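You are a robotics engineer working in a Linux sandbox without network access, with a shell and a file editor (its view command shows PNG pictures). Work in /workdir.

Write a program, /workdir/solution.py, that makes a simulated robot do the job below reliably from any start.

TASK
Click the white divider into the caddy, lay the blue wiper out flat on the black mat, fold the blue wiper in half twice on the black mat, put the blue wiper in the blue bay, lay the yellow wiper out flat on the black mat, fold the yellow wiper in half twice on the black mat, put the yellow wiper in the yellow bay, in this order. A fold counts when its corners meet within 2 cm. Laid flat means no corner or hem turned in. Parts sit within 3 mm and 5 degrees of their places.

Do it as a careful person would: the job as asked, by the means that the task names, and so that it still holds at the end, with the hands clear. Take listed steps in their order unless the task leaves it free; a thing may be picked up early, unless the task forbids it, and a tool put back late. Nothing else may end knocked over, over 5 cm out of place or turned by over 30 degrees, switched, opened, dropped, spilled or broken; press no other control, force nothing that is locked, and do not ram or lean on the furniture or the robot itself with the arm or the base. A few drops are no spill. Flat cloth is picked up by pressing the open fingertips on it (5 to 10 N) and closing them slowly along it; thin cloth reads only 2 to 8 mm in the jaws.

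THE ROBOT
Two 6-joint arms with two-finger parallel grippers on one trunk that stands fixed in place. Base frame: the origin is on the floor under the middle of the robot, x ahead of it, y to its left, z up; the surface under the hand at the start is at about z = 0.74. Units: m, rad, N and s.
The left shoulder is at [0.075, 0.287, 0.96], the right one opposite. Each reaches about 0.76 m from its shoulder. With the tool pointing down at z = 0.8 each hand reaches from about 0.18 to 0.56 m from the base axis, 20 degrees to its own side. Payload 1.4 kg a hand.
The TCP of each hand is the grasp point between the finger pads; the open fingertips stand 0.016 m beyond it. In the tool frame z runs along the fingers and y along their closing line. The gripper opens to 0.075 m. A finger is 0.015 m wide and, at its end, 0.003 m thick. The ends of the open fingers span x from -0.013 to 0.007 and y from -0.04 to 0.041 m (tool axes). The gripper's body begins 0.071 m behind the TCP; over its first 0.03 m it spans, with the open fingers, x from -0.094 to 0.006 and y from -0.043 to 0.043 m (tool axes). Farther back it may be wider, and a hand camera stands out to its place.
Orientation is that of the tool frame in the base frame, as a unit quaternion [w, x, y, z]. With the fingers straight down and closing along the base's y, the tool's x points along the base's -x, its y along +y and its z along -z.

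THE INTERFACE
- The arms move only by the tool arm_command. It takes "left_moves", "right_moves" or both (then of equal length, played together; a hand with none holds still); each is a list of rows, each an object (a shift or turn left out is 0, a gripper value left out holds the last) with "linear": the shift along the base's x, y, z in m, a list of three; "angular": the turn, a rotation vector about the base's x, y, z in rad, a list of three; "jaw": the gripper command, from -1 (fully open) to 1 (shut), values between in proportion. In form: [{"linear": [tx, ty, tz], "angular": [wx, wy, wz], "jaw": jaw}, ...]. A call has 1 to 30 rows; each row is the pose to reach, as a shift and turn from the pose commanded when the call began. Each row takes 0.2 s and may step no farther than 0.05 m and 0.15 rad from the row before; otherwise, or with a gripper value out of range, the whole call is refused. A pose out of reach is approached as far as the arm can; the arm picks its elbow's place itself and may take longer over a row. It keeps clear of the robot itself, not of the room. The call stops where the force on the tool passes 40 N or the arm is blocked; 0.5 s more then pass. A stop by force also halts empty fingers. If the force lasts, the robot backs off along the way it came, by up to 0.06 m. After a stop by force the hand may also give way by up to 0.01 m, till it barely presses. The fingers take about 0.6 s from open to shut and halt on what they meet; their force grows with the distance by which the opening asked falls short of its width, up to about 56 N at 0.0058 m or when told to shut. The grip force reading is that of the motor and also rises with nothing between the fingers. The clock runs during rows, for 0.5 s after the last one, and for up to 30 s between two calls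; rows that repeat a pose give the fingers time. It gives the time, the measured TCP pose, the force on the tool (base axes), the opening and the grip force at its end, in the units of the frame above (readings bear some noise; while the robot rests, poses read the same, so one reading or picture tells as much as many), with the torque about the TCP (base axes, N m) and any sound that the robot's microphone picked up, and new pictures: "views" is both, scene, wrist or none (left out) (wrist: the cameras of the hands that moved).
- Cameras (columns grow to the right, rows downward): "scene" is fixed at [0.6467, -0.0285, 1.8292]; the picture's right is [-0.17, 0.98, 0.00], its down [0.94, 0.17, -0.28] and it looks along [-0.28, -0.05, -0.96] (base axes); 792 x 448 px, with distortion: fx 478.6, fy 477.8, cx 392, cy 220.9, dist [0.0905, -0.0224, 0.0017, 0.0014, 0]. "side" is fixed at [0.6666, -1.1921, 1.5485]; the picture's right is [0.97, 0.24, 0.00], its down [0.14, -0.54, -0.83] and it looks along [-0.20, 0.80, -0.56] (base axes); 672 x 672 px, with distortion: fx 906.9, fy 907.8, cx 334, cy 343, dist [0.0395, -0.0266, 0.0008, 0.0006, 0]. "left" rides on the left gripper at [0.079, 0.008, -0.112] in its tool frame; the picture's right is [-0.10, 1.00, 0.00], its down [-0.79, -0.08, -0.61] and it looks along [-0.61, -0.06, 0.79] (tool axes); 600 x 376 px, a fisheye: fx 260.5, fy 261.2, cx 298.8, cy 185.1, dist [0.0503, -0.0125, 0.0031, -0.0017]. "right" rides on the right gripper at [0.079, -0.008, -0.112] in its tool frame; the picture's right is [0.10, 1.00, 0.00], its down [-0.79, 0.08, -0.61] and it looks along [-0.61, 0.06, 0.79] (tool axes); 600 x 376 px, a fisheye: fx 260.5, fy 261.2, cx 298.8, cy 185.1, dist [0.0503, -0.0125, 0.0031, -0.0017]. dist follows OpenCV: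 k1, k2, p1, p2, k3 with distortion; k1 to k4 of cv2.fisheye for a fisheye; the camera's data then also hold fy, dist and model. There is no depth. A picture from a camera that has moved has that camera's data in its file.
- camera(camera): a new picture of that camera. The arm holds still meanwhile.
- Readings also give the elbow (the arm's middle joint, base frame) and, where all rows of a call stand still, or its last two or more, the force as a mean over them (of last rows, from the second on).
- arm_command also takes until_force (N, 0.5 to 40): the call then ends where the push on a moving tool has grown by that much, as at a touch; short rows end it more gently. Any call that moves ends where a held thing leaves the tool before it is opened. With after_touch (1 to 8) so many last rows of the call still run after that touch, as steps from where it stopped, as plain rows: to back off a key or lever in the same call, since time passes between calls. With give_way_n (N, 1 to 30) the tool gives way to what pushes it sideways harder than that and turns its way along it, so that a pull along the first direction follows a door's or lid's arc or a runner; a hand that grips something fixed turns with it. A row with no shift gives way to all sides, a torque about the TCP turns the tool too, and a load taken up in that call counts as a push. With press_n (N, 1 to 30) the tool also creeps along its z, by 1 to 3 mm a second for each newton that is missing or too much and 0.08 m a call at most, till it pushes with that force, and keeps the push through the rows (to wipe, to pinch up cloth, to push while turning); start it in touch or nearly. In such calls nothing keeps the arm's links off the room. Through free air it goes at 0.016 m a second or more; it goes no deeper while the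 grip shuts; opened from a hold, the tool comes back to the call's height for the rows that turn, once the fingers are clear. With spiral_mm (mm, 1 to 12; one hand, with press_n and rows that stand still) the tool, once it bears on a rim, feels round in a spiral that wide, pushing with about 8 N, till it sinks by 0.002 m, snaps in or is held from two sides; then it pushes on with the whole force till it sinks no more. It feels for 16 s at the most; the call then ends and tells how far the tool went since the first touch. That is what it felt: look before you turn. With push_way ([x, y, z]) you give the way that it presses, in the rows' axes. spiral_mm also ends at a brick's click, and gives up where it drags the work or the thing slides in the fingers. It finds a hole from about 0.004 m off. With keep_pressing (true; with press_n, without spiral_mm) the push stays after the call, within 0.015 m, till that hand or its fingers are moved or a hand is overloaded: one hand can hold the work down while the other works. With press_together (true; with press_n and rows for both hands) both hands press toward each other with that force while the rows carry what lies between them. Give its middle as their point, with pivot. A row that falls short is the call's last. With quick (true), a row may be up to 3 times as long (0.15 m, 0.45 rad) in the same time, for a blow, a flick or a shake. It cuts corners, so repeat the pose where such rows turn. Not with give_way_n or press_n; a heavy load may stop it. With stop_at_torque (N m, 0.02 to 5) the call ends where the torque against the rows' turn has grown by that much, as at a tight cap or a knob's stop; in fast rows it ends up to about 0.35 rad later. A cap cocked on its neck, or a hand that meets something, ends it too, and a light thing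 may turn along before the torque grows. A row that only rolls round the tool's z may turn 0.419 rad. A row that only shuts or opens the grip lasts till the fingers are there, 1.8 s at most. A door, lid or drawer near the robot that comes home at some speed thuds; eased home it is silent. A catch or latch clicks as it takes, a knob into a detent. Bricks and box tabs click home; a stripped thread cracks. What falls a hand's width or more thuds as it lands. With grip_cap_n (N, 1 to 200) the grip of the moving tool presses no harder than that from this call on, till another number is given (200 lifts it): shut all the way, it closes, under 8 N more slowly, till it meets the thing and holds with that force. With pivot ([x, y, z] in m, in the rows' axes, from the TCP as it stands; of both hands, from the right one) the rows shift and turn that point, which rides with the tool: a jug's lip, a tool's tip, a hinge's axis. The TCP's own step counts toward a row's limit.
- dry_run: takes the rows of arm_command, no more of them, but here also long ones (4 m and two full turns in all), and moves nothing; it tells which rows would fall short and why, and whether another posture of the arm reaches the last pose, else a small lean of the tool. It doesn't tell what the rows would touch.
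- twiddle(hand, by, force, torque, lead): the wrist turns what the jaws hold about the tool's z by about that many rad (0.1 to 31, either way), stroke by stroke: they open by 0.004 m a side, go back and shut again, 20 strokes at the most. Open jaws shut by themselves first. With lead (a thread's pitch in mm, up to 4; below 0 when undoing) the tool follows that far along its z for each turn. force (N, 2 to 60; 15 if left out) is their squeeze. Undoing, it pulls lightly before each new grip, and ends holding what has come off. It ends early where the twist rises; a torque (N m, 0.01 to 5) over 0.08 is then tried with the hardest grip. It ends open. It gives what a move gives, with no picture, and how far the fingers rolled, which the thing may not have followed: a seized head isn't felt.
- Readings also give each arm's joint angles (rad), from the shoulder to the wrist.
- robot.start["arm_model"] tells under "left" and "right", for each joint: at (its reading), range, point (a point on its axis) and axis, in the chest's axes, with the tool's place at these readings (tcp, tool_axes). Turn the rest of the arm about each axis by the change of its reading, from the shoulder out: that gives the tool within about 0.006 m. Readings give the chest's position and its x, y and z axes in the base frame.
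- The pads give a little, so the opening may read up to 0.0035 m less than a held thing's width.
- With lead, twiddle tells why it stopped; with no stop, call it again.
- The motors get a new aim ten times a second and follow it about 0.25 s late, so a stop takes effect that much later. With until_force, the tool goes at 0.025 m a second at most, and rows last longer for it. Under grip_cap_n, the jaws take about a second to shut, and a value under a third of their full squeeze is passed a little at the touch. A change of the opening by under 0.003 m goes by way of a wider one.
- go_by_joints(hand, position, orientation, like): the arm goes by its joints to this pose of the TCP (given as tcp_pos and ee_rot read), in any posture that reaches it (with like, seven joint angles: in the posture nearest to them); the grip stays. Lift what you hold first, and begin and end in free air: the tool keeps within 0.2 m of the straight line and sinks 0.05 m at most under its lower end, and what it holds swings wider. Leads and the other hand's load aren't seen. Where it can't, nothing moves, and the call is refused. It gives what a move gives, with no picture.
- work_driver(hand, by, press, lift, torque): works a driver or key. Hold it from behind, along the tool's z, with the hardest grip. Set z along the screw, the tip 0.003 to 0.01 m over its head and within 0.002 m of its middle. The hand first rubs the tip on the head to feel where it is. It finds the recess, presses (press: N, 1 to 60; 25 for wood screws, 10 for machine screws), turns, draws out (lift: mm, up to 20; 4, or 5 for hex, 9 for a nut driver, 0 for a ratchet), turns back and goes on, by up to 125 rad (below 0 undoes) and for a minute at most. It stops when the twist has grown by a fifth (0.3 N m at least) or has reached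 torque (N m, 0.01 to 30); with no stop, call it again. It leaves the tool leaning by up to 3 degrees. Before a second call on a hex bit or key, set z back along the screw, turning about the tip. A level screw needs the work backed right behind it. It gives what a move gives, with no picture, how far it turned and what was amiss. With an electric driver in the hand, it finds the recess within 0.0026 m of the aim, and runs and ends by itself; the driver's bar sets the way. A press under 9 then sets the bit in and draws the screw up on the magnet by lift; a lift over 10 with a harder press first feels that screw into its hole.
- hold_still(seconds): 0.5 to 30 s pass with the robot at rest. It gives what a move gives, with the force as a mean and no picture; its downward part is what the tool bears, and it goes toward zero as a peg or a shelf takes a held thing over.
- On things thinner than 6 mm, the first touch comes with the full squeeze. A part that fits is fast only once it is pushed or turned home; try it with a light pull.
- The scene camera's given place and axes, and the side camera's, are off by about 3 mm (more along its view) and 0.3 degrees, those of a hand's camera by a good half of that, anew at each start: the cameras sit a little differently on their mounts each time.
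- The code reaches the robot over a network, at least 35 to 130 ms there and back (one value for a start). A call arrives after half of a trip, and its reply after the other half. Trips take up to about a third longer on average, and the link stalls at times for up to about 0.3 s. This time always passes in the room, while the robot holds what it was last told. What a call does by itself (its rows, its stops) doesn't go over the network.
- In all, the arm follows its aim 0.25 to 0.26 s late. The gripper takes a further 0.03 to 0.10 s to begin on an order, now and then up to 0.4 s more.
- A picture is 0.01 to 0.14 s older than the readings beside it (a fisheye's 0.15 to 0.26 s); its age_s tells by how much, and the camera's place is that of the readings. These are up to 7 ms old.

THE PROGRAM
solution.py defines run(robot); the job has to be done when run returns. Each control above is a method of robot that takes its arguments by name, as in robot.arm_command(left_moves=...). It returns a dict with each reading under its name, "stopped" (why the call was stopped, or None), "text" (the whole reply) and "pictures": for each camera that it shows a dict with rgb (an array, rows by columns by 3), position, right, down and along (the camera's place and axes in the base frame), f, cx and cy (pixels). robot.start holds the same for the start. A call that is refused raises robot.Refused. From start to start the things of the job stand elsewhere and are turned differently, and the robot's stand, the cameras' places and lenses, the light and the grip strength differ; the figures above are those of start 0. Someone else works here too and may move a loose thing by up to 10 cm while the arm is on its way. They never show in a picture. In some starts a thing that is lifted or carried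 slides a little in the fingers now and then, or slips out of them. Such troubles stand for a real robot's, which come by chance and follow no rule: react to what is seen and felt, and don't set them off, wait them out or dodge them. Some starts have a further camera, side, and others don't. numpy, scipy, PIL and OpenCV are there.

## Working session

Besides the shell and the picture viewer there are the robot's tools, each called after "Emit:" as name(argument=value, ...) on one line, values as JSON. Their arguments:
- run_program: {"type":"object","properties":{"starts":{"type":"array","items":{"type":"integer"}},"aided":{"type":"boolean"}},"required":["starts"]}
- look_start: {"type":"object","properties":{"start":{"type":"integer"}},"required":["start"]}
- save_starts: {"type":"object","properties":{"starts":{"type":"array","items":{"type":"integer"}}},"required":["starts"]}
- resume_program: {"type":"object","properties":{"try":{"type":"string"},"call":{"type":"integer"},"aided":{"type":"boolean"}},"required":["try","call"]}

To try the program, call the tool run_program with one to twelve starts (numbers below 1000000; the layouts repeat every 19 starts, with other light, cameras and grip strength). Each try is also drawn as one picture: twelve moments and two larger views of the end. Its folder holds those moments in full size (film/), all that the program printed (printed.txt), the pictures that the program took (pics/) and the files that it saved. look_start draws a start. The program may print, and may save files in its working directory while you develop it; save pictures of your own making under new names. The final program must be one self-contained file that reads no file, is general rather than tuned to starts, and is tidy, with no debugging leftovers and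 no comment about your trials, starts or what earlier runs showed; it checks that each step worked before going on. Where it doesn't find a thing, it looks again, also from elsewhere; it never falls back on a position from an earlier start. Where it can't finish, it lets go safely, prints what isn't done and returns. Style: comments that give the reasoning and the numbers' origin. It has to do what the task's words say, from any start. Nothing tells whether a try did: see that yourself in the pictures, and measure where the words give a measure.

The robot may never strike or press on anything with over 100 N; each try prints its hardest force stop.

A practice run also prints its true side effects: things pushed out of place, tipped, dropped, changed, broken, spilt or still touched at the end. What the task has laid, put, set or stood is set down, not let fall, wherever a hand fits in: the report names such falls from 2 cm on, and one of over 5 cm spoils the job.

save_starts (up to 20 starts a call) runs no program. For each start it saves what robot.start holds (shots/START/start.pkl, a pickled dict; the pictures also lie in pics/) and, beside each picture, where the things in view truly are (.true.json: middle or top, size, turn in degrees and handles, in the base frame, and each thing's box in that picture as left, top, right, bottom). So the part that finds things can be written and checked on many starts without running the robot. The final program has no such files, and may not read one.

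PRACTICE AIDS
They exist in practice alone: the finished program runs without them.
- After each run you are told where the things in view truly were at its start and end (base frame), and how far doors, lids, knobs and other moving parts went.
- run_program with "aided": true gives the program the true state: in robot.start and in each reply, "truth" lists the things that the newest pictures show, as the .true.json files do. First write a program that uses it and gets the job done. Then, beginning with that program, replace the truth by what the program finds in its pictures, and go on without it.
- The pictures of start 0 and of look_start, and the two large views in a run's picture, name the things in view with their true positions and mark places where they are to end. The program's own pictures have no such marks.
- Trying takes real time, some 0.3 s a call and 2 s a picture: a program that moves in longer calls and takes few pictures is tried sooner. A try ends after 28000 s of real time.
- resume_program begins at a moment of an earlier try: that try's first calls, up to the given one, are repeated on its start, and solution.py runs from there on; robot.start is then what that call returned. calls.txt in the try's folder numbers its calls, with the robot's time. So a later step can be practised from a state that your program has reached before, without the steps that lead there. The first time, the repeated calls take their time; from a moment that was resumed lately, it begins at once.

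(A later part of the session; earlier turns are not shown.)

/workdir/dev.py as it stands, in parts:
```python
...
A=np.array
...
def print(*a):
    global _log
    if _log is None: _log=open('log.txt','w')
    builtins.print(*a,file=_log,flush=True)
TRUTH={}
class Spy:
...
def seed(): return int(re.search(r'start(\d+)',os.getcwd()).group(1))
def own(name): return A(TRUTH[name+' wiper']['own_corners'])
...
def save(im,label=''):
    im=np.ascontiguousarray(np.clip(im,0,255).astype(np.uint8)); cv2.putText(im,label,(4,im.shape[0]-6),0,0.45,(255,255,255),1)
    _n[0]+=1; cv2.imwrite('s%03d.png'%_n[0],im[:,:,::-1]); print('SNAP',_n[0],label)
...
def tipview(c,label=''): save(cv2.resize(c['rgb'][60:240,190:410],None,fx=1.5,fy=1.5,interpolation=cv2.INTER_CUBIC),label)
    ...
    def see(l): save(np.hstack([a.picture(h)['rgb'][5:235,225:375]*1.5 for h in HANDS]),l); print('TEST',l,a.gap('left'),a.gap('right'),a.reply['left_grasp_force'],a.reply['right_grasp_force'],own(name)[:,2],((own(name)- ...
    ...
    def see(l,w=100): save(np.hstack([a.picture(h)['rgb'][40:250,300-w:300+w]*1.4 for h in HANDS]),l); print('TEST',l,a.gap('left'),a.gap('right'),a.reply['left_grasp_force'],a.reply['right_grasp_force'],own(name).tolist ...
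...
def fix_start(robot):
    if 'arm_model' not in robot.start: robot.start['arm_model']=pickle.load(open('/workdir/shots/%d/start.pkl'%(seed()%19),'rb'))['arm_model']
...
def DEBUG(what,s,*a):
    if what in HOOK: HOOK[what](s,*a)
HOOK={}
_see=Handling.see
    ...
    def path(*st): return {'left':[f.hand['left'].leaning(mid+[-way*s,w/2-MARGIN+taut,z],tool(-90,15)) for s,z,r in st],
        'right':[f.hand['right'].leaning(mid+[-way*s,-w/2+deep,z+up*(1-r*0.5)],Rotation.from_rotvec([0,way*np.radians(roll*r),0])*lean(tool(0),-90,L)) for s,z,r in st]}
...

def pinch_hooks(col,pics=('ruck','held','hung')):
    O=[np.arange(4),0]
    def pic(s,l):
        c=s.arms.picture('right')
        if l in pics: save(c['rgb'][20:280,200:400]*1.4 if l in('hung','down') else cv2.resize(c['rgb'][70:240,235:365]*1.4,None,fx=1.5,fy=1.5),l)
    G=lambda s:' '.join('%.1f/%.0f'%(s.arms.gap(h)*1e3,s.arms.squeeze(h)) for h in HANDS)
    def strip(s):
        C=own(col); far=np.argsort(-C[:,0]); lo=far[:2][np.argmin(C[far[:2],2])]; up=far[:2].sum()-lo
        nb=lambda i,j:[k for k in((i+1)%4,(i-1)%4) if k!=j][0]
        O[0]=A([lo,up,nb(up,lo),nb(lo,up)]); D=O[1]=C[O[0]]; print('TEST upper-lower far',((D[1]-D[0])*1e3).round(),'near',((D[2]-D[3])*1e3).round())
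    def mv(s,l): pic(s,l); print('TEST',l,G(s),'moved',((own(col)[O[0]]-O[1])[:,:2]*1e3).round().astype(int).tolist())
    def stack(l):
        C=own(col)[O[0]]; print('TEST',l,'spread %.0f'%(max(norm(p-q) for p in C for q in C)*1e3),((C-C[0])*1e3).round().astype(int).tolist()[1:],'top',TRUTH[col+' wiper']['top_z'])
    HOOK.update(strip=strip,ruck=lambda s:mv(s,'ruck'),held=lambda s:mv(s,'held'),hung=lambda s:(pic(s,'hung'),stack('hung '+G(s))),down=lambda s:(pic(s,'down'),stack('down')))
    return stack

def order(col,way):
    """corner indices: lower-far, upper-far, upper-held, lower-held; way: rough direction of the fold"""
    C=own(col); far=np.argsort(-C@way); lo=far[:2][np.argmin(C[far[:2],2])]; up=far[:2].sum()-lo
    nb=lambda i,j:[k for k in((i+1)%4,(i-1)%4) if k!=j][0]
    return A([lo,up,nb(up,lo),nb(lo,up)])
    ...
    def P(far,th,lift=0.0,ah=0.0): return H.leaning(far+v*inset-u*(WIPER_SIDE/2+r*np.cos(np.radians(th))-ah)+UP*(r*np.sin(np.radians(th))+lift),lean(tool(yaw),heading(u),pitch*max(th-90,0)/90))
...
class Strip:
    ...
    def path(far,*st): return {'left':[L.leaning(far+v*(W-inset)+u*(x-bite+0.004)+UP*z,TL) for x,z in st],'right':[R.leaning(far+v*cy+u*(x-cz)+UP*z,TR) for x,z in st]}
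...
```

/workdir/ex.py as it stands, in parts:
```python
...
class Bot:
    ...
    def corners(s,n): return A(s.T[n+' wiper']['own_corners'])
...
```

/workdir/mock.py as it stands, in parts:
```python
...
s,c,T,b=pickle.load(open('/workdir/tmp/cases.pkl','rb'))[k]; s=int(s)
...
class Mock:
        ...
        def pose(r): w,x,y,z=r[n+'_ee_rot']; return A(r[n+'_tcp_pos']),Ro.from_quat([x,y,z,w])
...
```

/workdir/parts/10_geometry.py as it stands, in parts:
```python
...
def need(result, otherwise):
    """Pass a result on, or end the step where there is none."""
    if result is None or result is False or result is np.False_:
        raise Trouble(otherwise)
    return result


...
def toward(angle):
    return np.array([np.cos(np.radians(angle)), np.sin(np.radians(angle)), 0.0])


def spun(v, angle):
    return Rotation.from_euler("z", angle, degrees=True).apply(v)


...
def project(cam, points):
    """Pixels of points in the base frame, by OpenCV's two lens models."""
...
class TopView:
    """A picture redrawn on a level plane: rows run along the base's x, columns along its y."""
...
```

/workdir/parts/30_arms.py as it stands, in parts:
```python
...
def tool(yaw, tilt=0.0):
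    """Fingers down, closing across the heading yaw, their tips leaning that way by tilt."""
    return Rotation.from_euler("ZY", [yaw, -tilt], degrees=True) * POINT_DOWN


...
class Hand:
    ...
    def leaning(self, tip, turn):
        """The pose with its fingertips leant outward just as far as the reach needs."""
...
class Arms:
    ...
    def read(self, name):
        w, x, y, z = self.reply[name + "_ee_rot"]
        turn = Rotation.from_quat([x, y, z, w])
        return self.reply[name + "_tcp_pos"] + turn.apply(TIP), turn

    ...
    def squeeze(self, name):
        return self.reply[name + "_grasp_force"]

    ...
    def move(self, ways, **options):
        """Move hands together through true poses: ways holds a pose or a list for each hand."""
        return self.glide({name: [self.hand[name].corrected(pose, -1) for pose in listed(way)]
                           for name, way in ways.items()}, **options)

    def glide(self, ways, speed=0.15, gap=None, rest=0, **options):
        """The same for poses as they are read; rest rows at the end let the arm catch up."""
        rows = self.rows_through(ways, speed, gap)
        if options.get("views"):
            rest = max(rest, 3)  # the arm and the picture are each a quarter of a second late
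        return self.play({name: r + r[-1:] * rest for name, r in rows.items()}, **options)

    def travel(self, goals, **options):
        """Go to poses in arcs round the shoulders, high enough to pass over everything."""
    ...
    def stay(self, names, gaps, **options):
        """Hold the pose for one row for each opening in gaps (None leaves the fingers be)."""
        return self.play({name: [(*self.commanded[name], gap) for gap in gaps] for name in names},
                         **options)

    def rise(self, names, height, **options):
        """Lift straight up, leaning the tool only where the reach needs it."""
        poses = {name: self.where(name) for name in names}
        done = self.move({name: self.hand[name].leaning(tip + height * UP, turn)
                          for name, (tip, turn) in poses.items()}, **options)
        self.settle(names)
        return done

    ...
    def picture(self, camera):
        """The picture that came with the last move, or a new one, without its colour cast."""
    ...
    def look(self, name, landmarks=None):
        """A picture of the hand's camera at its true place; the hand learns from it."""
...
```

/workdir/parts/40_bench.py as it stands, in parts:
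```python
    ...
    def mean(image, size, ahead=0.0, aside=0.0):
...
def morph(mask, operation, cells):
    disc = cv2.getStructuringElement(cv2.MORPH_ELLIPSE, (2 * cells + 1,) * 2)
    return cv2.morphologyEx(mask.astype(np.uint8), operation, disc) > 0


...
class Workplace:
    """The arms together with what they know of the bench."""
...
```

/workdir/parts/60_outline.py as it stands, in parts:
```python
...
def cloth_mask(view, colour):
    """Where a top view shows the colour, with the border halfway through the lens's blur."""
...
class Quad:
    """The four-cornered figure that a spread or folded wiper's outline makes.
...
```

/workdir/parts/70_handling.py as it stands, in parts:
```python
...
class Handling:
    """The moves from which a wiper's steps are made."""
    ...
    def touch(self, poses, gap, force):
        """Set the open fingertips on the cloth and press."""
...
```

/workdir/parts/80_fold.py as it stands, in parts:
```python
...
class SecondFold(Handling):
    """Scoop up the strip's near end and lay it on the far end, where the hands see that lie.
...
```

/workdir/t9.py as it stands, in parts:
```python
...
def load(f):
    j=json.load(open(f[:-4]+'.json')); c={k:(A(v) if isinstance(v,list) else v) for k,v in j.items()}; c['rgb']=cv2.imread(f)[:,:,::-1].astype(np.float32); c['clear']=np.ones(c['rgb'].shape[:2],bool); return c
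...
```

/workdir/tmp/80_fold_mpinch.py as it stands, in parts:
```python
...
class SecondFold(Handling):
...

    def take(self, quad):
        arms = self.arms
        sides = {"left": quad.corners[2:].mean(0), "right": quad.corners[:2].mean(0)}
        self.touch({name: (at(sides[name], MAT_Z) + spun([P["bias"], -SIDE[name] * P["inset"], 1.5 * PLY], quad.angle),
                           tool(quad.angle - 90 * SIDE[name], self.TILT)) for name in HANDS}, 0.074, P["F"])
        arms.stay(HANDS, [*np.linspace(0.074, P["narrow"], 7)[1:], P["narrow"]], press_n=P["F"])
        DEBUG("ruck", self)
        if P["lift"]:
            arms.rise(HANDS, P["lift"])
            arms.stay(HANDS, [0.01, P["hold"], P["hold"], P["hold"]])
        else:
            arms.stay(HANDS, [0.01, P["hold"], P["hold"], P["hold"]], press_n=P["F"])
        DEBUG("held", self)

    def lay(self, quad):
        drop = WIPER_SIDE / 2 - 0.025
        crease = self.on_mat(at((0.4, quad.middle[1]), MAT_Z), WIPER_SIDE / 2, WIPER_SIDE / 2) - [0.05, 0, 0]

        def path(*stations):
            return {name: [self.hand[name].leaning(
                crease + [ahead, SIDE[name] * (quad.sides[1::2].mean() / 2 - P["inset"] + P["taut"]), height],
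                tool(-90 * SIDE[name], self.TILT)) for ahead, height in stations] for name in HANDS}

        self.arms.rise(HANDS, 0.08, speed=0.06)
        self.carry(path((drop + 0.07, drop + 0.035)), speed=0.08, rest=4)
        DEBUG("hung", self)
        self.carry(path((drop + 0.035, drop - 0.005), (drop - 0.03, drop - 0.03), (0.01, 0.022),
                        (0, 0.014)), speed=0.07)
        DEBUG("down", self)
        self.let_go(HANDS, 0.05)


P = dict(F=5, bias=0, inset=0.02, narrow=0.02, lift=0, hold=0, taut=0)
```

```bash
/workdir/lg 128 130 260
```

```text
20:44:14
== 128_start2 105 304.3 s
strip [289. 144. 277. 143.] [12. 17. 15. 14.] 4 -1 [0.0132 0.0013 0.0025]
upper-lower far [-6. -3.  1.] near [-4. -1.  5.]
held [(2.4, 54), (7.5, 10)] [[249, -25, -2], [243, -28, -1], [-8, -18, 7], [-7, -13, -1]]
hung [(2.4, 54), (3.3, 56)] [[5, 1, -260], [11, -22, -243], [-2, -15, 7], [-2, -11, -1]]
free left [-30. -14.   2.]
free right [-33.  25.   2.]
half [(2.4, 55), (3.3, 55)] [[-154, 2, -86], [-119, -25, -85], [-1, -19, 8], [-1, -15, -1]]
down [(2.4, 54), (3.3, 55)] [[-50, -21, -23], [-16, -47, -23], [-2, -18, 9], [-2, -15, 0]]
open spread 43 [[34, -26, 2], [9, 9, 8], [20, 11, 3]] top 0.774
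end spread 43 [[34, -26, 2], [9, 9, 8], [20, 11, 3]] top 0.775
quad [154. 148. 137. 148.]
== 129_start42 73 211.8 s
strip [297. 143. 286. 142.] [19. 13. 15. 15.] 7 -1 [ 0.0046 -0.0086  0.0025]
upper-lower far [-11.   1.   2.] near [-5. -1. -1.]
held [(8.4, 16), (3.3, 58)] [[252, -22, 1], [240, -21, 3], [-1, -15, 14], [0, -13, 4]]
hung [(2.8, 57), (3.3, 58)] [[-13, -37, -258], [-10, -37, -234], [-3, -15, 10], [-3, -13, 0]]
free left [-12. -43.   2.]
free right [-36. -13.   2.]
half [(2.8, 58), (3.3, 58)] [[-160, -36, -92], [-140, -40, -84], [0, -17, 11], [0, -15, 1]]
down [(2.8, 58), (3.3, 58)] [[-51, -9, -20], [-31, -15, -13], [-2, -17, 11], [-1, -15, 1]]
open spread 35 [[21, -7, 6], [34, -7, 4], [34, -4, 3]] top 0.773
end spread 35 [[21, -7, 7], [34, -7, 4], [34, -4, 3]] top 0.774
quad [158. 145.  93. 144.]
== 130_start63 78 219.6 s
strip [286. 142. 283. 140.] [18. 15. 17. 15.] 2 -2 [ 0.0056 -0.0117  0.0025]
upper-lower far [ 2. -4.  3.] near [5. 0. 2.]
held [(3.3, 47), (7.2, 46)] [[241, -24, 2], [244, -28, 5], [-4, -10, 24], [-2, -13, 12]]
hung [(3.3, 47), (7.3, 46)] [[23, 42, -261], [17, -33, -247], [-6, -12, 22], [-23, 98, -87]]
free left [-28.  21.   2.]
free right [-10. -14.   2.]
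half [(3.3, 47), (7.3, 46)] [[-140, 50, -94], [-134, -33, -94], [-2, -12, 22], [-14, 87, -92]]
down [(3.3, 47), (7.3, 46)] [[-53, 57, -25], [-46, -26, -25], [0, -14, 23], [60, 90, -8]]
open spread 159 [[37, -94, 0], [41, -81, 2], [144, 22, 16]] top 0.775
end spread 159 [[37, -94, 0], [41, -81, 2], [144, 22, 16]] top 0.775
quad [136. 167. 138. 185.]
```

View /workdir/tmp/a.png

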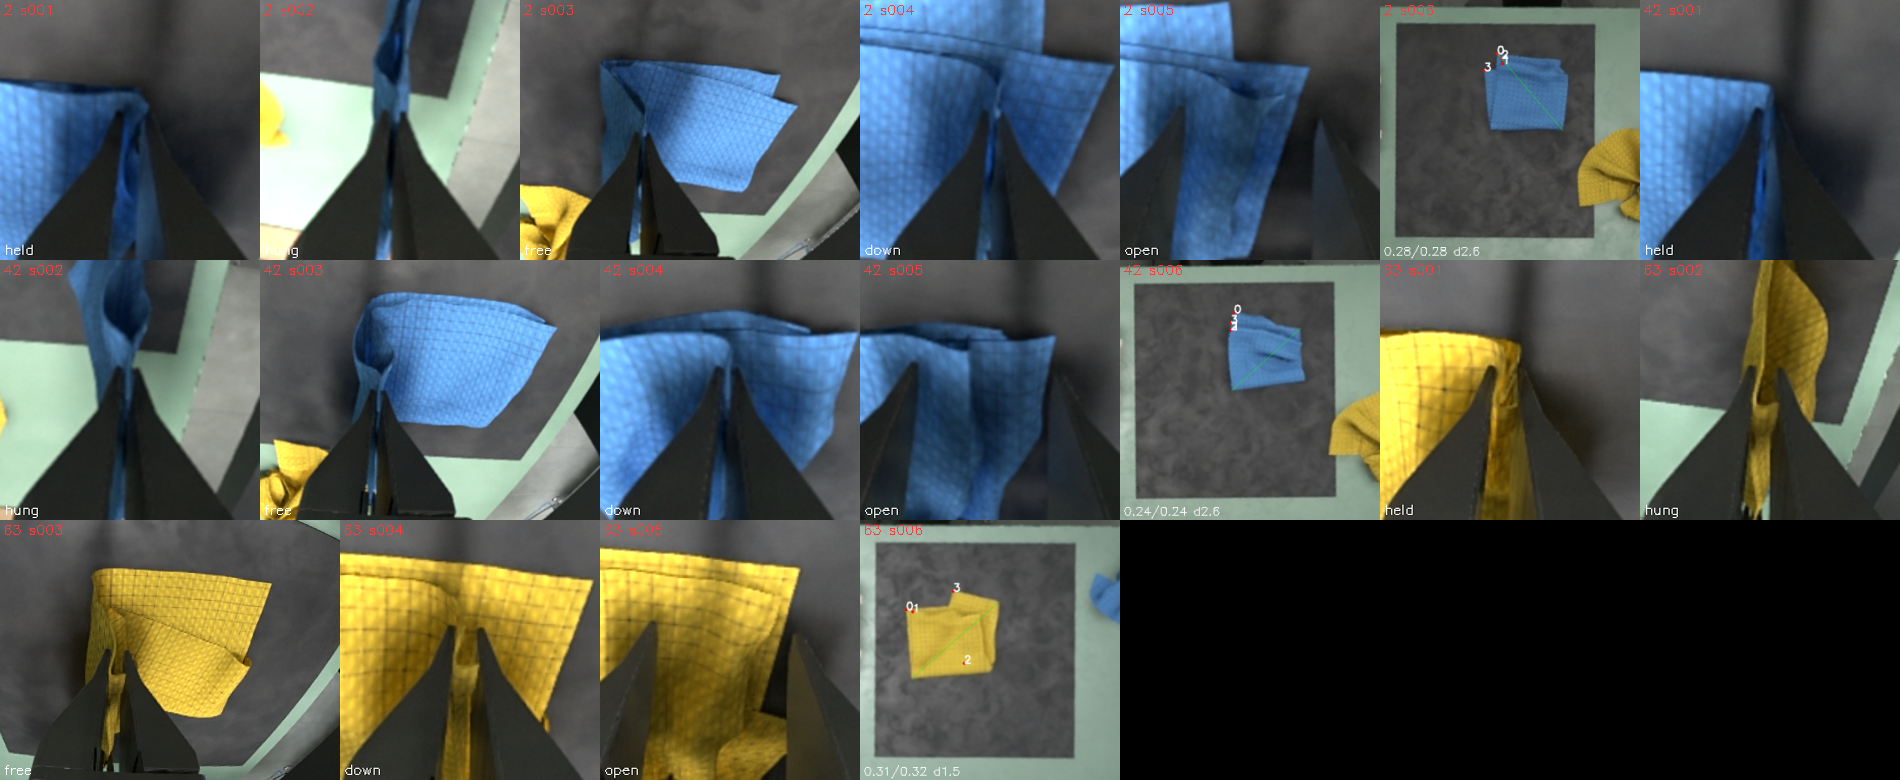

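```bash
cd /workdir; cp parts/80_fold.py tmp/80_fold_z2.py; cp tmp/80_fold_over.py parts/80_fold.py; for d in runs/04[0-9]_*; do echo == $d; grep -E 'TEST' $d/log.txt | grep -v 'half\|xe' | cut -c6-135 | head -8; done; cat runs/130_start63/pics/*right.json | head -c 300; python3 - <<'EOF'
import json,glob
f=glob.glob('/workdir/shots/0/pics/*scene.true.json')[0]
for t in json.load(open(f)) if isinstance(json.load(open(f)),list) else json.load(open(f)).values():
    if 'wiper' in str(t)[:60]: print(t)
EOF
```

```text
== runs/040_start2
hang 0.0021 0.0035 22.7 9.0 [[0.356, -0.067, 0.762], [0.352, -0.142, 1.026], [0.352, -0.143, 1.028], [0.359, -0.087, 0.773]]
down 0.0021 0.0035 22.1 8.9 [[0.376, -0.08, 0.746], [0.403, -0.082, 0.762], [0.404, -0.083, 0.763], [0.395, -0.094, 0.744]]
open 0.0449 0.0455 0.1 0.2 [[0.375, -0.08, 0.745], [0.364, -0.083, 0.744], [0.365, -0.079, 0.751], [0.395, -0.094, 0.746]]
off 0.0449 0.0455 0.1 0.1 [[0.375, -0.08, 0.745], [0.364, -0.083, 0.744], [0.365, -0.079, 0.751], [0.395, -0.094, 0.746]]
free spread 34 [[0, 0, 0], [-11, -3, -1], [-10, 1, 6], [20, -14, 1]] top 0.763
== runs/041_start2
hang 0.0026 0.0035 16.8 9.6 [[0.35, -0.14, 0.805], [0.343, -0.118, 1.028], [0.333, -0.128, 1.029], [0.355, -0.158, 0.826]]
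down 0.0026 0.0035 16.8 10.2 [[0.423, -0.122, 0.746], [0.448, -0.118, 0.759], [0.441, -0.128, 0.764], [0.465, -0.159, 0.747]]
open 0.045 0.0448 0.1 0.1 [[0.42, -0.115, 0.745], [0.438, -0.13, 0.744], [0.433, -0.14, 0.763], [0.463, -0.155, 0.747]]
off 0.045 0.0448 0.1 0.2 [[0.42, -0.115, 0.745], [0.438, -0.13, 0.744], [0.433, -0.14, 0.763], [0.463, -0.155, 0.747]]
free spread 59 [[0, 0, 0], [18, -15, -1], [13, -25, 18], [43, -40, 2]] top 0.769
== runs/042_start2
moved [-0.0095  0.029   0.    ]
== runs/043_start2
moved [-0.0045  0.001   0.    ]
== runs/044_start2
{'roll': 6} right gap 2.2 f 0 [1 2] [[-19.0, -19.0, -19.0], [-2.0, -14.0, 7.0]]
    pairs [ 5.  3. -2.] [ 6. -2. -8.] top 0.757
{'roll': 6, 'more': 8} right gap 2.1 f 3 [1 2] [[-13.0, -18.0, -7.0], [-4.0, -15.0, 9.0]]
    pairs [ 8.  5. -1.] [ 6. -2. -6.] top 0.756
{'roll': 10} right gap 2.3 f 4 [1 2] [[-12.0, -16.0, -26.0], [-2.0, -15.0, -3.0]]
    pairs [ 8.  5. -1.] [ 9. -1. -2.] top 0.756
{'roll': 6, 'F': 14} right gap 2.1 f 2 [1 2] [[-17.0, -20.0, -19.0], [-3.0, -16.0, -2.0]]
    pairs [ 8.  6. -1.] [-3. -1. -1.] top 0.758
== runs/045_start2
{'roll': 1, 'F': 14} right gap 2.3 f 1 [1 2] [[-22.0, -16.0, -21.0], [-2.0, -15.0, 7.0]]
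{'roll': -1, 'F': 14} right gap 2.2 f 4 [1 2] [[-16.0, -17.0, -13.0], [-1.0, -16.0, 7.0]]
{'roll': 3, 'F': 20} right gap 2.0 f 4 [1 2] [[-22.0, -14.0, -7.0], [-3.0, -17.0, 15.0]]
{'roll': 1, 'F': 20} right gap 2.6 f 24 [1 2] [[-3.0, -12.0, 9.0], [-3.0, -15.0, 10.0]]
{'roll': 1, 'F': 14, 'bite': 0.034} right gap 3.1 f 8 [1 2] [[-3.0, -6.0, 14.0], [-2.0, -8.0, 19.0]]
{'roll': 3, 'F': 14, 'bite': 0.034} right gap 6.9 f 36 [1 2] [[-3.0, -9.0, 7.0], [-4.0, -12.0, 18.0]]
{'roll': -1, 'F': 20, 'bite': 0.034} right gap 3.4 f 11 [1 2] [[-4.0, -17.0, 1.0], [-3.0, -16.0, -1.0]]
{'roll': 1, 'F': 14} right gap 3.7 f 9 [1 2] [[-3.0, -16.0, 9.0], [-2.0, -19.0, -1.0]]
== runs/046_start2
moved [-0.01    0.0065  0.    ]
down 0.0019 0.0031 54.4 8.2 [[0.576, -0.128, 0.744], [0.523, -0.141, 0.756], [0.523, -0.127, 0.762], [0.558, -0.139, 0.746]]
open 0.0298 0.0299 0.1 0.1 [[0.576, -0.128, 0.744], [0.536, -0.139, 0.772], [0.555, -0.128, 0.774], [0.558, -0.139, 0.745]]
off 0.0298 0.0299 0.0 0.0 [[0.577, -0.128, 0.744], [0.548, -0.147, 0.758], [0.584, -0.13, 0.752], [0.558, -0.139, 0.745]]
free spread 40 [[0, 0, 0], [-29, -19, 14], [7, -2, 8], [-19, -11, 1]] top 0.787
== runs/047_start2
left pairs [ 5.  2. -2.] [ 1. -1. -4.] top 0.766
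moved [-0.0035  0.      0.    ]
== runs/048_start2
right pairs [ 4.  3. -2.] [ -1. -11.  -9.] top 0.77
 right gap 3.4 f 12 [1 2] [[-3.0, -15.0, 3.0], [-2.0, -4.0, 12.0]]
left pairs [ 4.  2. -2.] [ -1. -11.  -9.] top 0.77
down 0.0016 0.0033 13.7 11.5 [[0.531, -0.144, 0.744], [0.49, -0.15, 0.758], [0.49, -0.139, 0.769], [0.526, -0.146, 0.746]]
open 0.0444 0.0452 0.0 0.0 [[0.531, -0.144, 0.744], [0.503, -0.147, 0.758], [0.512, -0.142, 0.762], [0.527, -0.146, 0.747]]
off 0.0444 0.0452 0.0 0.1 [[0.531, -0.144, 0.744], [0.505, -0.147, 0.753], [0.52, -0.144, 0.763], [0.526, -0.146, 0.747]]
free spread 26 [[0, 0, 0], [-26, -3, 9], [-11, 0, 19], [-5, -2, 3]] top 0.769
== runs/049_start2
right pairs [ 5.  3. -2.] [ 1. -9. -8.] top 0.764
 right gap 4.6 f 0 [1 2] [[-2.0, -13.0, 3.0], [-3.0, -4.0, 11.0]]
left pairs [ 5.  3. -2.] [ 1. -9. -8.] top 0.764
down 0.003 0.0047 18.8 1.3 [[0.507, -0.124, 0.744], [0.48, -0.132, 0.76], [0.478, -0.122, 0.768], [0.502, -0.126, 0.747]]
free spread 16 [[0, 0, 0], [-5, -10, 5], [10, -5, 6], [-4, -2, 2]] top 0.767
{"position": [0.3144, -0.1343, 0.9311], "right": [-0.9968, -0.0689, -0.041], "down": [-0.0777, 0.7018, 0.7082], "along": [-0.0199, 0.709, -0.7049], "f": 260.5, "cx": 298.8, "cy": 185.1, "fy": 261.2, "dist": [0.0503, -0.0125, 0.0031, -0.0017], "model": "fisheye", "age_s": 0.229}{"position": [0.317, -
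```

```bash
cd /workdir; tail -qn1 runs/107_*/calls.txt runs/109_*/calls.txt runs/117_*/calls.txt; cat > solution.py <<'EOF'
import sys; sys.path.insert(0,'/workdir')
from dev import *
import dev
@guard
def run(robot):
    fix_start(robot); w=Workplace(robot); col='blue' if seed()<57 else 'yellow'
    f=SecondFold(w,col); a=f.arms; q=Quad(dev._see(f)); e=f.bench.mat-TRUTH['black mat']['top']; H=f.hand['right']
    O=np.argsort(own(col)[:,2])
    def st(l): C=own(col)[O]; print('TEST',l,((C-C[0])*1e3).round().astype(int).tolist()[1:],TRUTH[col+' wiper']['top_z'])
    def low(l):
        k=at(own(col)[O[0]]+e,MAT_Z); a.travel({'right':H.pose(k+[-0.02,0.02,0.045],60,30)},gap=0.075,views='wrist'); c=a.look('right'); x,y=project(c,k+[-0.01,0.02,0.01]).astype(int)
        save(cv2.resize(c['rgb'][max(y-70,0):y+70,x-100:x+100][::-1,::-1]*1.3,None,fx=3,fy=3,interpolation=cv2.INTER_CUBIC),l); st(l)
    low('before')
    for F,n in((6,4),(15,25)):
        k=at(own(col)[O[3]]+e,MAT_Z+0.008)+[-0.003,0.012+0.02,0]; P=H.pose(k,0)
        a.travel({'right':H.leaning(k+0.04*UP,P[1])},gap=0.04); a.move({'right':P},speed=0.05); a.stay(['right'],[None]*n,press_n=F,views='wrist'); st('pressed'); tipview(a.picture('right')); a.rise(['right'],0.04); low('after %d'%F)
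EOF
python3 mock.py 0 0.44,-0.03,0.142,0.142,0 | tail -4
```

```text
106 300.6 s arm_command
78 216.3 s arm_command
65 200.3 s arm_command
TEST after 6 [[142, 0, 0], [142, 142, 0], [0, 142, 0]] 0.806
TEST pressed [[142, 0, 0], [142, 142, 0], [0, 142, 0]] 0.806
TEST after 15 [[142, 0, 0], [142, 142, 0], [0, 142, 0]] 0.806
mock done 4s
```

Emit:
resume_program(try="109_start63", call=78, aided=true)

```text
start 63: the program ran to its end; ended at 256 s after 13 calls; force stops 0; side effects: none; picture: runs/131_start63/film.png
truly, at the start (base frame, m): white divider middle [0.374, -0.18, 0.771], turned 0.0 degrees; blue wiper middle [0.258, 0.406, 0.758], its own corners [[0.194, 0.498, 0.741], [0.236, 0.398, 0.741], [0.264, 0.302, 0.741], [0.332, 0.482, 0.743]], 32% lying open; black mat top [0.42, 0.06, 0.743], turned -90.0 degrees; blue bay top [0.306, -0.31, 0.744], turned -90.0 degrees; yellow wiper middle [0.522, 0.423, 0.757], its own corners [[0.493, 0.494, 0.741], [0.582, 0.436, 0.741], [0.597, 0.344, 0.741], [0.404, 0.427, 0.741]], 34% lying open; yellow bay top [0.494, -0.31, 0.744], turned -90.0 degrees; wiper caddy middle [0.4, -0.31, 0.758], turned -90.0 degrees
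truly, at the end (base frame, m): white divider middle [0.374, -0.18, 0.771], turned 0.0 degrees; blue wiper middle [0.258, 0.406, 0.758], its own corners [[0.194, 0.498, 0.741], [0.236, 0.398, 0.741], [0.264, 0.302, 0.741], [0.333, 0.481, 0.743]], 32% lying open; black mat top [0.42, 0.06, 0.743], turned -90.0 degrees; blue bay top [0.306, -0.31, 0.744], turned -90.0 degrees; yellow wiper middle [0.453, -0.008, 0.747], its own corners [[0.49, -0.089, 0.745], [0.509, -0.095, 0.746], [0.501, -0.093, 0.76], [0.492, -0.083, 0.744]], 28% lying open; yellow bay top [0.494, -0.31, 0.744], turned -90.0 degrees; wiper caddy middle [0.4, -0.31, 0.758], turned -90.0 degrees
```

Emit:
resume_program(try="107_start2", call=103, aided=true)

```text
start 2: the program ran to its end; ended at 337 s after 14 calls; force stops 0; side effects: none; picture: runs/132_start2/film.png
truly, at the start (base frame, m): white divider middle [0.424, -0.333, 0.771], turned 2.0 degrees; blue wiper middle [0.321, 0.248, 0.762], its own corners [[0.276, 0.338, 0.741], [0.282, 0.236, 0.741], [0.331, 0.142, 0.741], [0.39, 0.315, 0.743]], 30% lying open; black mat top [0.47, -0.09, 0.743], turned -90.0 degrees; blue bay top [0.356, -0.46, 0.744], turned -90.0 degrees; yellow wiper middle [0.576, 0.195, 0.758], its own corners [[0.566, 0.26, 0.741], [0.625, 0.181, 0.741], [0.621, 0.081, 0.744], [0.458, 0.233, 0.741]], 33% lying open; yellow bay top [0.544, -0.46, 0.744], turned -90.0 degrees; wiper caddy middle [0.45, -0.46, 0.758], turned -90.0 degrees
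truly, at the end (base frame, m): white divider middle [0.424, -0.333, 0.771], turned 2.0 degrees; blue wiper middle [0.439, -0.036, 0.748], its own corners [[0.493, -0.109, 0.744], [0.483, -0.105, 0.759], [0.52, -0.109, 0.744], [0.487, -0.111, 0.746]], 28% lying open; black mat top [0.47, -0.09, 0.743], turned -90.0 degrees; blue bay top [0.356, -0.46, 0.744], turned -90.0 degrees; yellow wiper middle [0.576, 0.195, 0.758], its own corners [[0.566, 0.26, 0.741], [0.625, 0.181, 0.741], [0.621, 0.081, 0.744], [0.458, 0.233, 0.741]], 33% lying open; yellow bay top [0.544, -0.46, 0.744], turned -90.0 degrees; wiper caddy middle [0.45, -0.46, 0.758], turned -90.0 degrees; folded blue t-shirt middle [0.452, 0.801, 0.769], turned -89.0 degrees; folded blue t-shirt middle [0.46, 0.792, 0.749], turned -91.0 degrees
```

```bash
/workdir/lg 131 132 280
```

```text
20:50:17
== 131_start63 91 255.8 s
before [[-2, -6, 1], [17, -11, 2], [3, -6, 20]] 0.764
pressed [[-2, -6, 1], [17, -11, 3], [12, -10, 4]] 0.761
after 6 [[-3, -6, 1], [16, -12, 2], [8, -9, 15]] 0.761
pressed [[-2, -6, 0], [17, -12, 2], [12, -11, 3]] 0.761
after 15 [[-2, -6, 1], [17, -12, 2], [9, -10, 16]] 0.761
== 132_start2 117 337.3 s
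before [[26, 0, 0], [-6, -3, 2], [-11, 4, 15]] 0.77
pressed [[27, 0, 0], [-7, -3, 1], [-12, 4, 12]] 0.77
after 6 [[26, 0, 0], [-6, -3, 2], [-11, 4, 15]] 0.77
pressed [[28, 0, 1], [-5, -3, 1], [-10, 3, 11]] 0.77
after 15 [[27, 0, 0], [-6, -2, 2], [-10, 4, 15]] 0.77
```

View /workdir/tmp/a.png

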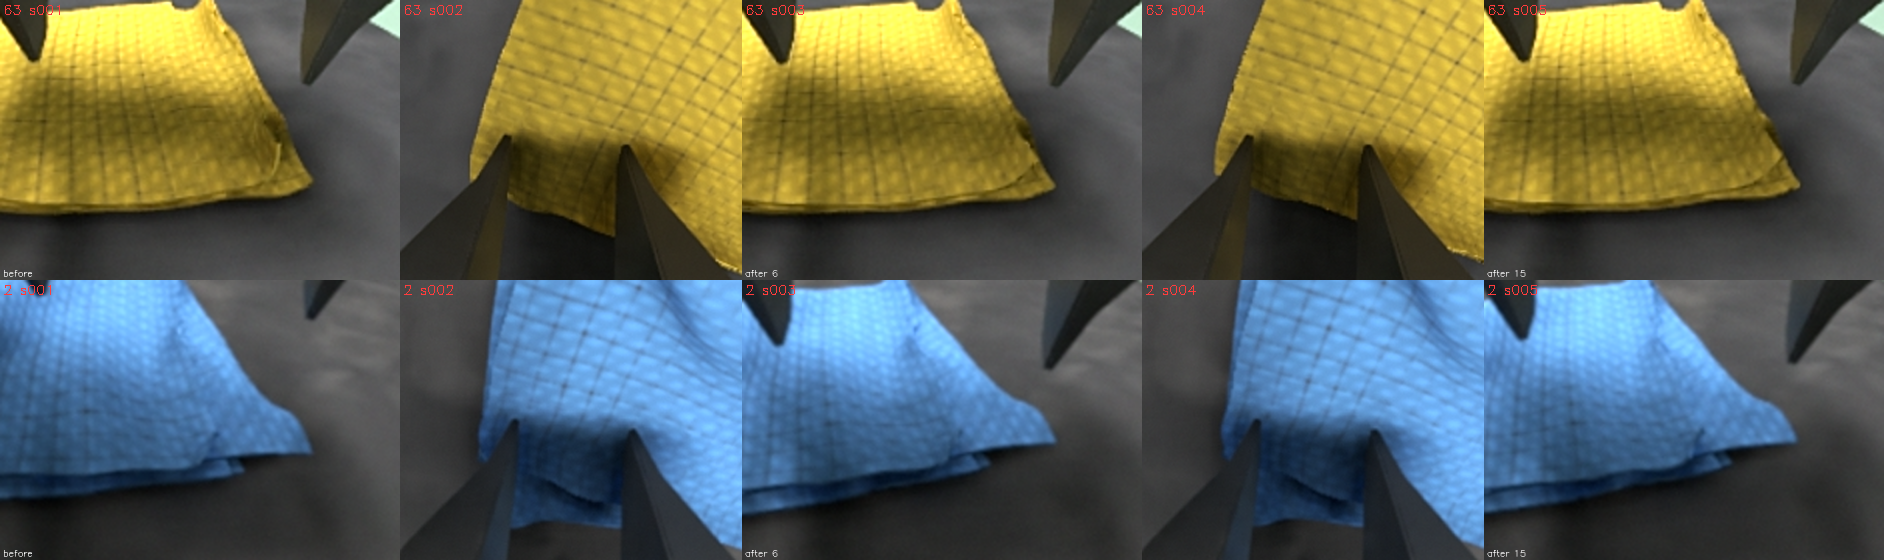

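```bash
cd /workdir; cp tmp/80_fold_mpinch.py parts/80_fold.py; python3 - <<'EOF'
s=open('parts/80_fold.py').read()
i=s.index("    def take(self")
j=s.index("    def lay(self")
s=s[:i]+'''    def off_middle(self, name, angle):
        """How far along the strip the fingertips are from the middle of the side they hold."""
        cam = self.arms.look(name)
        tip = cam["hand"][0]
        view = TopView(cam, tip - (0.19, 0.07, 0), tip + (0.19, 0.07, 0), MAT_Z + PLY, 0.0007)
        points = spun(view.points[morph(cloth_mask(view, self.colour), cv2.MORPH_OPEN, 1)] - tip, -angle)
        along = points[np.abs(points[:, 1]) < 0.008, 0]
        need(len(along) > 100, "the strip is not in view")
        DEBUG("off", self, cam, name, along)
        return -(along.min() + along.max()) / 2

    def take(self, quad):
        arms, way = self.arms, toward(quad.angle)
        sides = {"left": quad.corners[2:].mean(0), "right": quad.corners[:2].mean(0)}
        self.touch({name: (at(sides[name], MAT_Z) + spun([P["bias"], -SIDE[name] * P["inset"], 1.5 * PLY], quad.angle),
                           tool(quad.angle - 90 * SIDE[name], self.TILT)) for name in HANDS}, 0.074, P["F"])
        for _ in range(3):
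            miss = {name: P["bias"] - self.off_middle(name, quad.angle) for name in HANDS}
            if max(map(abs, miss.values())) < 0.0015:
                break
            arms.glide({name: [(tip + miss[name] * way + height * UP, turn) for height in (0.02, 0.004)]
                        for name, (tip, turn) in arms.commanded.items()}, speed=0.05)
            arms.stay(HANDS, [None] * 4, press_n=P["F"], views="wrist")
        arms.stay(HANDS, [*np.linspace(0.074, P["narrow"], 7)[1:], P["narrow"]], press_n=P["F"], views="wrist")
        DEBUG("ruck", self, quad)
        if P["lift"]:
            arms.glide({name: (tip + P["lift"] * UP, turn) for name, (tip, turn) in arms.commanded.items()}, rest=1)
            arms.stay(HANDS, [0.024, 0.016, 0.008, P["hold"], P["hold"], P["hold"]], views="wrist")
        else:
            arms.stay(HANDS, [0.024, 0.016, 0.008, P["hold"], P["hold"], P["hold"]], press_n=1, views="wrist")
        DEBUG("held", self, quad)

'''+s[j:]
s=s.replace('P = dict(F=5, bias=0, inset=0.02, narrow=0.02, lift=0, hold=0, taut=0)','P = dict(F=5, bias=0.005, inset=0.02, narrow=0.034, lift=0.008, hold=0, taut=0)')
open('parts/80_fold.py','w').write(s)
s=open('dev.py').read()
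s+='''
def pinch_hooks(col,pics=('ruck','held','hung')):
    O=[np.arange(4),0]; L=['',[]]
    def pic(c,l):
        if l in pics: save(c['rgb'][20:280,200:400]*1.4 if l in('hung','down') else cv2.resize(c['rgb'][70:240,235:365]*1.4,None,fx=1.5,fy=1.5),l)
    G=lambda s:' '.join('%.1f/%.0f'%(s.arms.gap(h)*1e3,s.arms.squeeze(h)) for h in HANDS)
    def strip(s):
        O[0]=order(col,A([1,0,0])); D=O[1]=own(col)[O[0]]; print('TEST upper-lower far',((D[1]-D[0])*1e3).round(),'near',((D[2]-D[3])*1e3).round())
    def off(s,c,h,al):
        if h=='right': pic(c,L[0])
        L[1].append('%s %.1f (len %.0f z %.0f x %.0f)'%(h[0],-(al.min()+al.max())*500,np.ptp(al)*1e3,(c['hand'][0][2]-MAT_Z)*1e3,c['hand'][0][0]*1e3))
        if h=='right': print('TEST off',L[0],*L[1]); L[1]=[]
    def mv(s,q,l): L[0]=l; [s.off_middle(h,q.angle) for h in HANDS]; print('TEST',l,G(s),'moved',((own(col)[O[0]]-O[1])[:,:2]*1e3).round().astype(int).tolist()); L[0]=''
    def stack(l):
        C=own(col)[O[0]]; print('TEST',l,'spread %.0f'%(max(norm(p-q) for p in C for q in C)*1e3),((C-C[0])*1e3).round().astype(int).tolist()[1:],'top',TRUTH[col+' wiper']['top_z'])
    HOOK.update(strip=strip,off=off,ruck=lambda s,q:mv(s,q,'ruck'),held=lambda s,q:mv(s,q,'held'),hung=lambda s:(pic(s.arms.picture('right'),'hung'),stack('hung '+G(s))))
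    return stack
'''
open('dev.py','w').write(s)
EOF
cat > solution.py <<'EOF'
import sys; sys.path.insert(0,'/workdir')
from dev import *
import dev
@guard
def run(robot):
    fix_start(robot); w=Workplace(robot); col='blue' if seed()<57 else 'yellow'
    stack=pinch_hooks(col); Handling.see=dev._see
    f=SecondFold(w,col); f.run(); q=Quad(dev.see(f)); stack('end'); print('TEST quad',(q.sides*1e3).round())
EOF
python3 mock.py 0 0.44,-0.03,0.285,0.142,0 | tail -4
```

```text
TEST hung 2.0/10 2.0/10 spread 318 [[0, 142, 0], [-285, 142, 0], [-285, 0, 0]] top 0.806
TEST end spread 318 [[0, 142, 0], [-285, 142, 0], [-285, 0, 0]] top 0.806
TEST quad [286. 143. 286. 144.]
mock done 8s
```

Emit:
resume_program(try="089_start2", call=85, aided=true)

```text
start 2: the program ran to its end; ended at 308 s after 19 calls; force stops 0; side effects: none; picture: runs/133_start2/film.png
truly, at the start (base frame, m): white divider middle [0.424, -0.333, 0.771], turned 2.0 degrees; blue wiper middle [0.321, 0.248, 0.762], its own corners [[0.276, 0.338, 0.741], [0.282, 0.236, 0.741], [0.331, 0.142, 0.741], [0.39, 0.315, 0.743]], 30% lying open; black mat top [0.47, -0.09, 0.743], turned -90.0 degrees; blue bay top [0.356, -0.46, 0.744], turned -90.0 degrees; yellow wiper middle [0.576, 0.195, 0.758], its own corners [[0.566, 0.26, 0.741], [0.625, 0.181, 0.741], [0.621, 0.081, 0.744], [0.458, 0.233, 0.741]], 33% lying open; yellow bay top [0.544, -0.46, 0.744], turned -90.0 degrees; wiper caddy middle [0.45, -0.46, 0.758], turned -90.0 degrees
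truly, at the end (base frame, m): white divider middle [0.424, -0.333, 0.771], turned 2.0 degrees; blue wiper middle [0.398, -0.032, 0.748], its own corners [[0.472, -0.09, 0.744], [0.466, -0.094, 0.744], [0.459, -0.102, 0.744], [0.471, -0.093, 0.749]], 25% lying open; black mat top [0.47, -0.09, 0.743], turned -90.0 degrees; blue bay top [0.356, -0.46, 0.744], turned -90.0 degrees; yellow wiper middle [0.576, 0.195, 0.758], its own corners [[0.566, 0.26, 0.741], [0.625, 0.181, 0.741], [0.621, 0.081, 0.744], [0.458, 0.233, 0.741]], 33% lying open; yellow bay top [0.544, -0.46, 0.744], turned -90.0 degrees; wiper caddy middle [0.45, -0.46, 0.758], turned -90.0 degrees; folded blue t-shirt middle [0.452, 0.801, 0.769], turned -89.0 degrees
```

Emit:
resume_program(try="090_start42", call=52, aided=true)

```text
start 42: the program ran to its end; ended at 211 s after 17 calls; force stops 0; side effects: none; picture: runs/134_start42/film.png
truly, at the start (base frame, m): white divider middle [0.428, -0.382, 0.771], turned -3.0 degrees; blue wiper middle [0.319, 0.212, 0.76], its own corners [[0.259, 0.302, 0.741], [0.279, 0.21, 0.741], [0.308, 0.121, 0.741], [0.396, 0.278, 0.743]], 29% lying open; black mat top [0.47, -0.14, 0.743], turned -90.0 degrees; blue bay top [0.356, -0.51, 0.744], turned -90.0 degrees; yellow wiper middle [0.588, 0.162, 0.758], its own corners [[0.612, 0.222, 0.743], [0.636, 0.136, 0.741], [0.6, 0.046, 0.745], [0.488, 0.24, 0.741]], 32% lying open; yellow bay top [0.544, -0.51, 0.744], turned -90.0 degrees; wiper caddy middle [0.45, -0.51, 0.758], turned -90.0 degrees
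truly, at the end (base frame, m): white divider middle [0.428, -0.382, 0.771], turned -3.0 degrees; blue wiper middle [0.396, -0.049, 0.748], its own corners [[0.471, -0.111, 0.749], [0.466, -0.114, 0.744], [0.459, -0.12, 0.744], [0.452, -0.112, 0.749]], 26% lying open; black mat top [0.47, -0.14, 0.743], turned -90.0 degrees; blue bay top [0.356, -0.51, 0.744], turned -90.0 degrees; yellow wiper middle [0.588, 0.162, 0.758], its own corners [[0.612, 0.222, 0.743], [0.636, 0.136, 0.741], [0.6, 0.046, 0.745], [0.488, 0.24, 0.741]], 32% lying open; yellow bay top [0.544, -0.51, 0.744], turned -90.0 degrees; wiper caddy middle [0.45, -0.51, 0.758], turned -90.0 degrees; folded blue t-shirt middle [0.452, 0.751, 0.769], turned -89.0 degrees; folded blue t-shirt middle [0.46, 0.742, 0.749], turned -91.0 degrees
```

Emit:
resume_program(try="091_start63", call=59, aided=true)

```text
start 63: the program ran to its end; ended at 230 s after 19 calls; force stops 0; side effects: none; picture: runs/135_start63/film.png
truly, at the start (base frame, m): white divider middle [0.374, -0.18, 0.771], turned 0.0 degrees; blue wiper middle [0.258, 0.406, 0.758], its own corners [[0.194, 0.498, 0.741], [0.236, 0.398, 0.741], [0.264, 0.302, 0.741], [0.332, 0.482, 0.743]], 32% lying open; black mat top [0.42, 0.06, 0.743], turned -90.0 degrees; blue bay top [0.306, -0.31, 0.744], turned -90.0 degrees; yellow wiper middle [0.522, 0.423, 0.757], its own corners [[0.493, 0.494, 0.741], [0.582, 0.436, 0.741], [0.597, 0.344, 0.741], [0.404, 0.427, 0.741]], 34% lying open; yellow bay top [0.494, -0.31, 0.744], turned -90.0 degrees; wiper caddy middle [0.4, -0.31, 0.758], turned -90.0 degrees
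truly, at the end (base frame, m): white divider middle [0.374, -0.18, 0.771], turned 0.0 degrees; blue wiper middle [0.258, 0.406, 0.758], its own corners [[0.194, 0.498, 0.741], [0.236, 0.398, 0.741], [0.264, 0.302, 0.741], [0.333, 0.481, 0.743]], 32% lying open; black mat top [0.42, 0.06, 0.743], turned -90.0 degrees; blue bay top [0.306, -0.31, 0.744], turned -90.0 degrees; yellow wiper middle [0.401, 0.006, 0.748], its own corners [[0.47, -0.065, 0.756], [0.449, -0.063, 0.749], [0.491, -0.035, 0.748], [0.465, -0.063, 0.752]], 27% lying open; yellow bay top [0.494, -0.31, 0.744], turned -90.0 degrees; wiper caddy middle [0.4, -0.31, 0.758], turned -90.0 degrees
```

```bash
/workdir/lg 133 135 260
```

```text
20:56:16
== 133_start2 104 307.9 s
strip [289. 144. 277. 143.] [12. 17. 15. 14.] 4 -1 [0.0132 0.0013 0.0025]
upper-lower far [-6. -3.  1.] near [-4. -1.  5.]
off  l 0.0 (len 295 z 6 x 457) r 7.1 (len 297 z 7 x 457)
off  l 5.2 (len 295 z 6 x 462) r 5.7 (len 298 z 6 x 454)
off ruck l 6.6 (len 255 z 6 x 463) r 3.5 (len 254 z 7 x 457)
ruck 33.4/1 32.7/1 moved [[-18, -4], [-18, -2], [23, 0], [21, 0]]
off held l 8.3 (len 229 z 8 x 464) r 3.6 (len 238 z 10 x 456)
held 7.6/6 4.4/14 moved [[-25, 0], [-24, 2], [32, 3], [29, 3]]
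hung 4.1/51 4.4/14 spread 37 [[18, -6, 13], [-15, -22, 7], [3, -16, 5]] top 0.914
end spread 18 [[-1, -3, 5], [-13, -12, 0], [-6, -4, 0]] top 0.772
quad [152. 153. 127. 138.]
== 134_start42 69 210.9 s
strip [297. 143. 286. 142.] [19. 13. 15. 15.] 7 -1 [ 0.0046 -0.0086  0.0025]
upper-lower far [-11.   1.   2.] near [-5. -1. -1.]
off  l 4.1 (len 309 z 8 x 452) r 5.6 (len 310 z 6 x 451)
off ruck l 6.5 (len 281 z 8 x 453) r 6.7 (len 269 z 6 x 454)
ruck 32.9/1 33.4/1 moved [[-14, 1], [-17, 3], [22, -2], [22, -3]]
off held l 10.4 (len 239 z 11 x 452) r 3.8 (len 237 z 9 x 451)
held 4.1/57 3.7/58 moved [[-24, 7], [-32, 7], [39, -5], [31, -3]]
hung 3.6/57 3.7/58 spread 28 [[4, 5, 26], [-8, -5, 7], [-12, 1, 3]] top 0.922
end spread 19 [[-19, -1, 0], [-12, -9, -5], [-5, -3, -5]] top 0.77
quad [148. 154. 127. 141.]
== 135_start63 78 229.8 s
strip [286. 142. 283. 140.] [18. 15. 17. 15.] 2 -2 [ 0.0056 -0.0117  0.0025]
upper-lower far [ 2. -4.  3.] near [5. 0. 2.]
off  l 6.5 (len 291 z 10 x 453) r 9.8 (len 311 z 7 x 449)
off  l 4.4 (len 291 z 10 x 450) r 4.9 (len 311 z 7 x 446)
off ruck l 2.8 (len 250 z 10 x 453) r 2.7 (len 270 z 7 x 449)
ruck 33.3/0 33.3/0 moved [[-14, 2], [-15, 2], [24, -2], [23, -2]]
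off held l 8.4 (len 251 z 11 x 450) r -0.0 (len 246 z 8 x 445)
held 3.1/56 3.5/36 moved [[-24, -1], [-26, 0], [38, -7], [27, -2]]
hung 3.1/56 3.5/36 spread 54 [[14, -5, 5], [-25, -1, 3], [-8, 27, -32]] top 0.918
end spread 50 [[5, -2, 4], [-16, 0, -3], [26, 28, -4]] top 0.764
quad [158. 149. 130. 137.]
```

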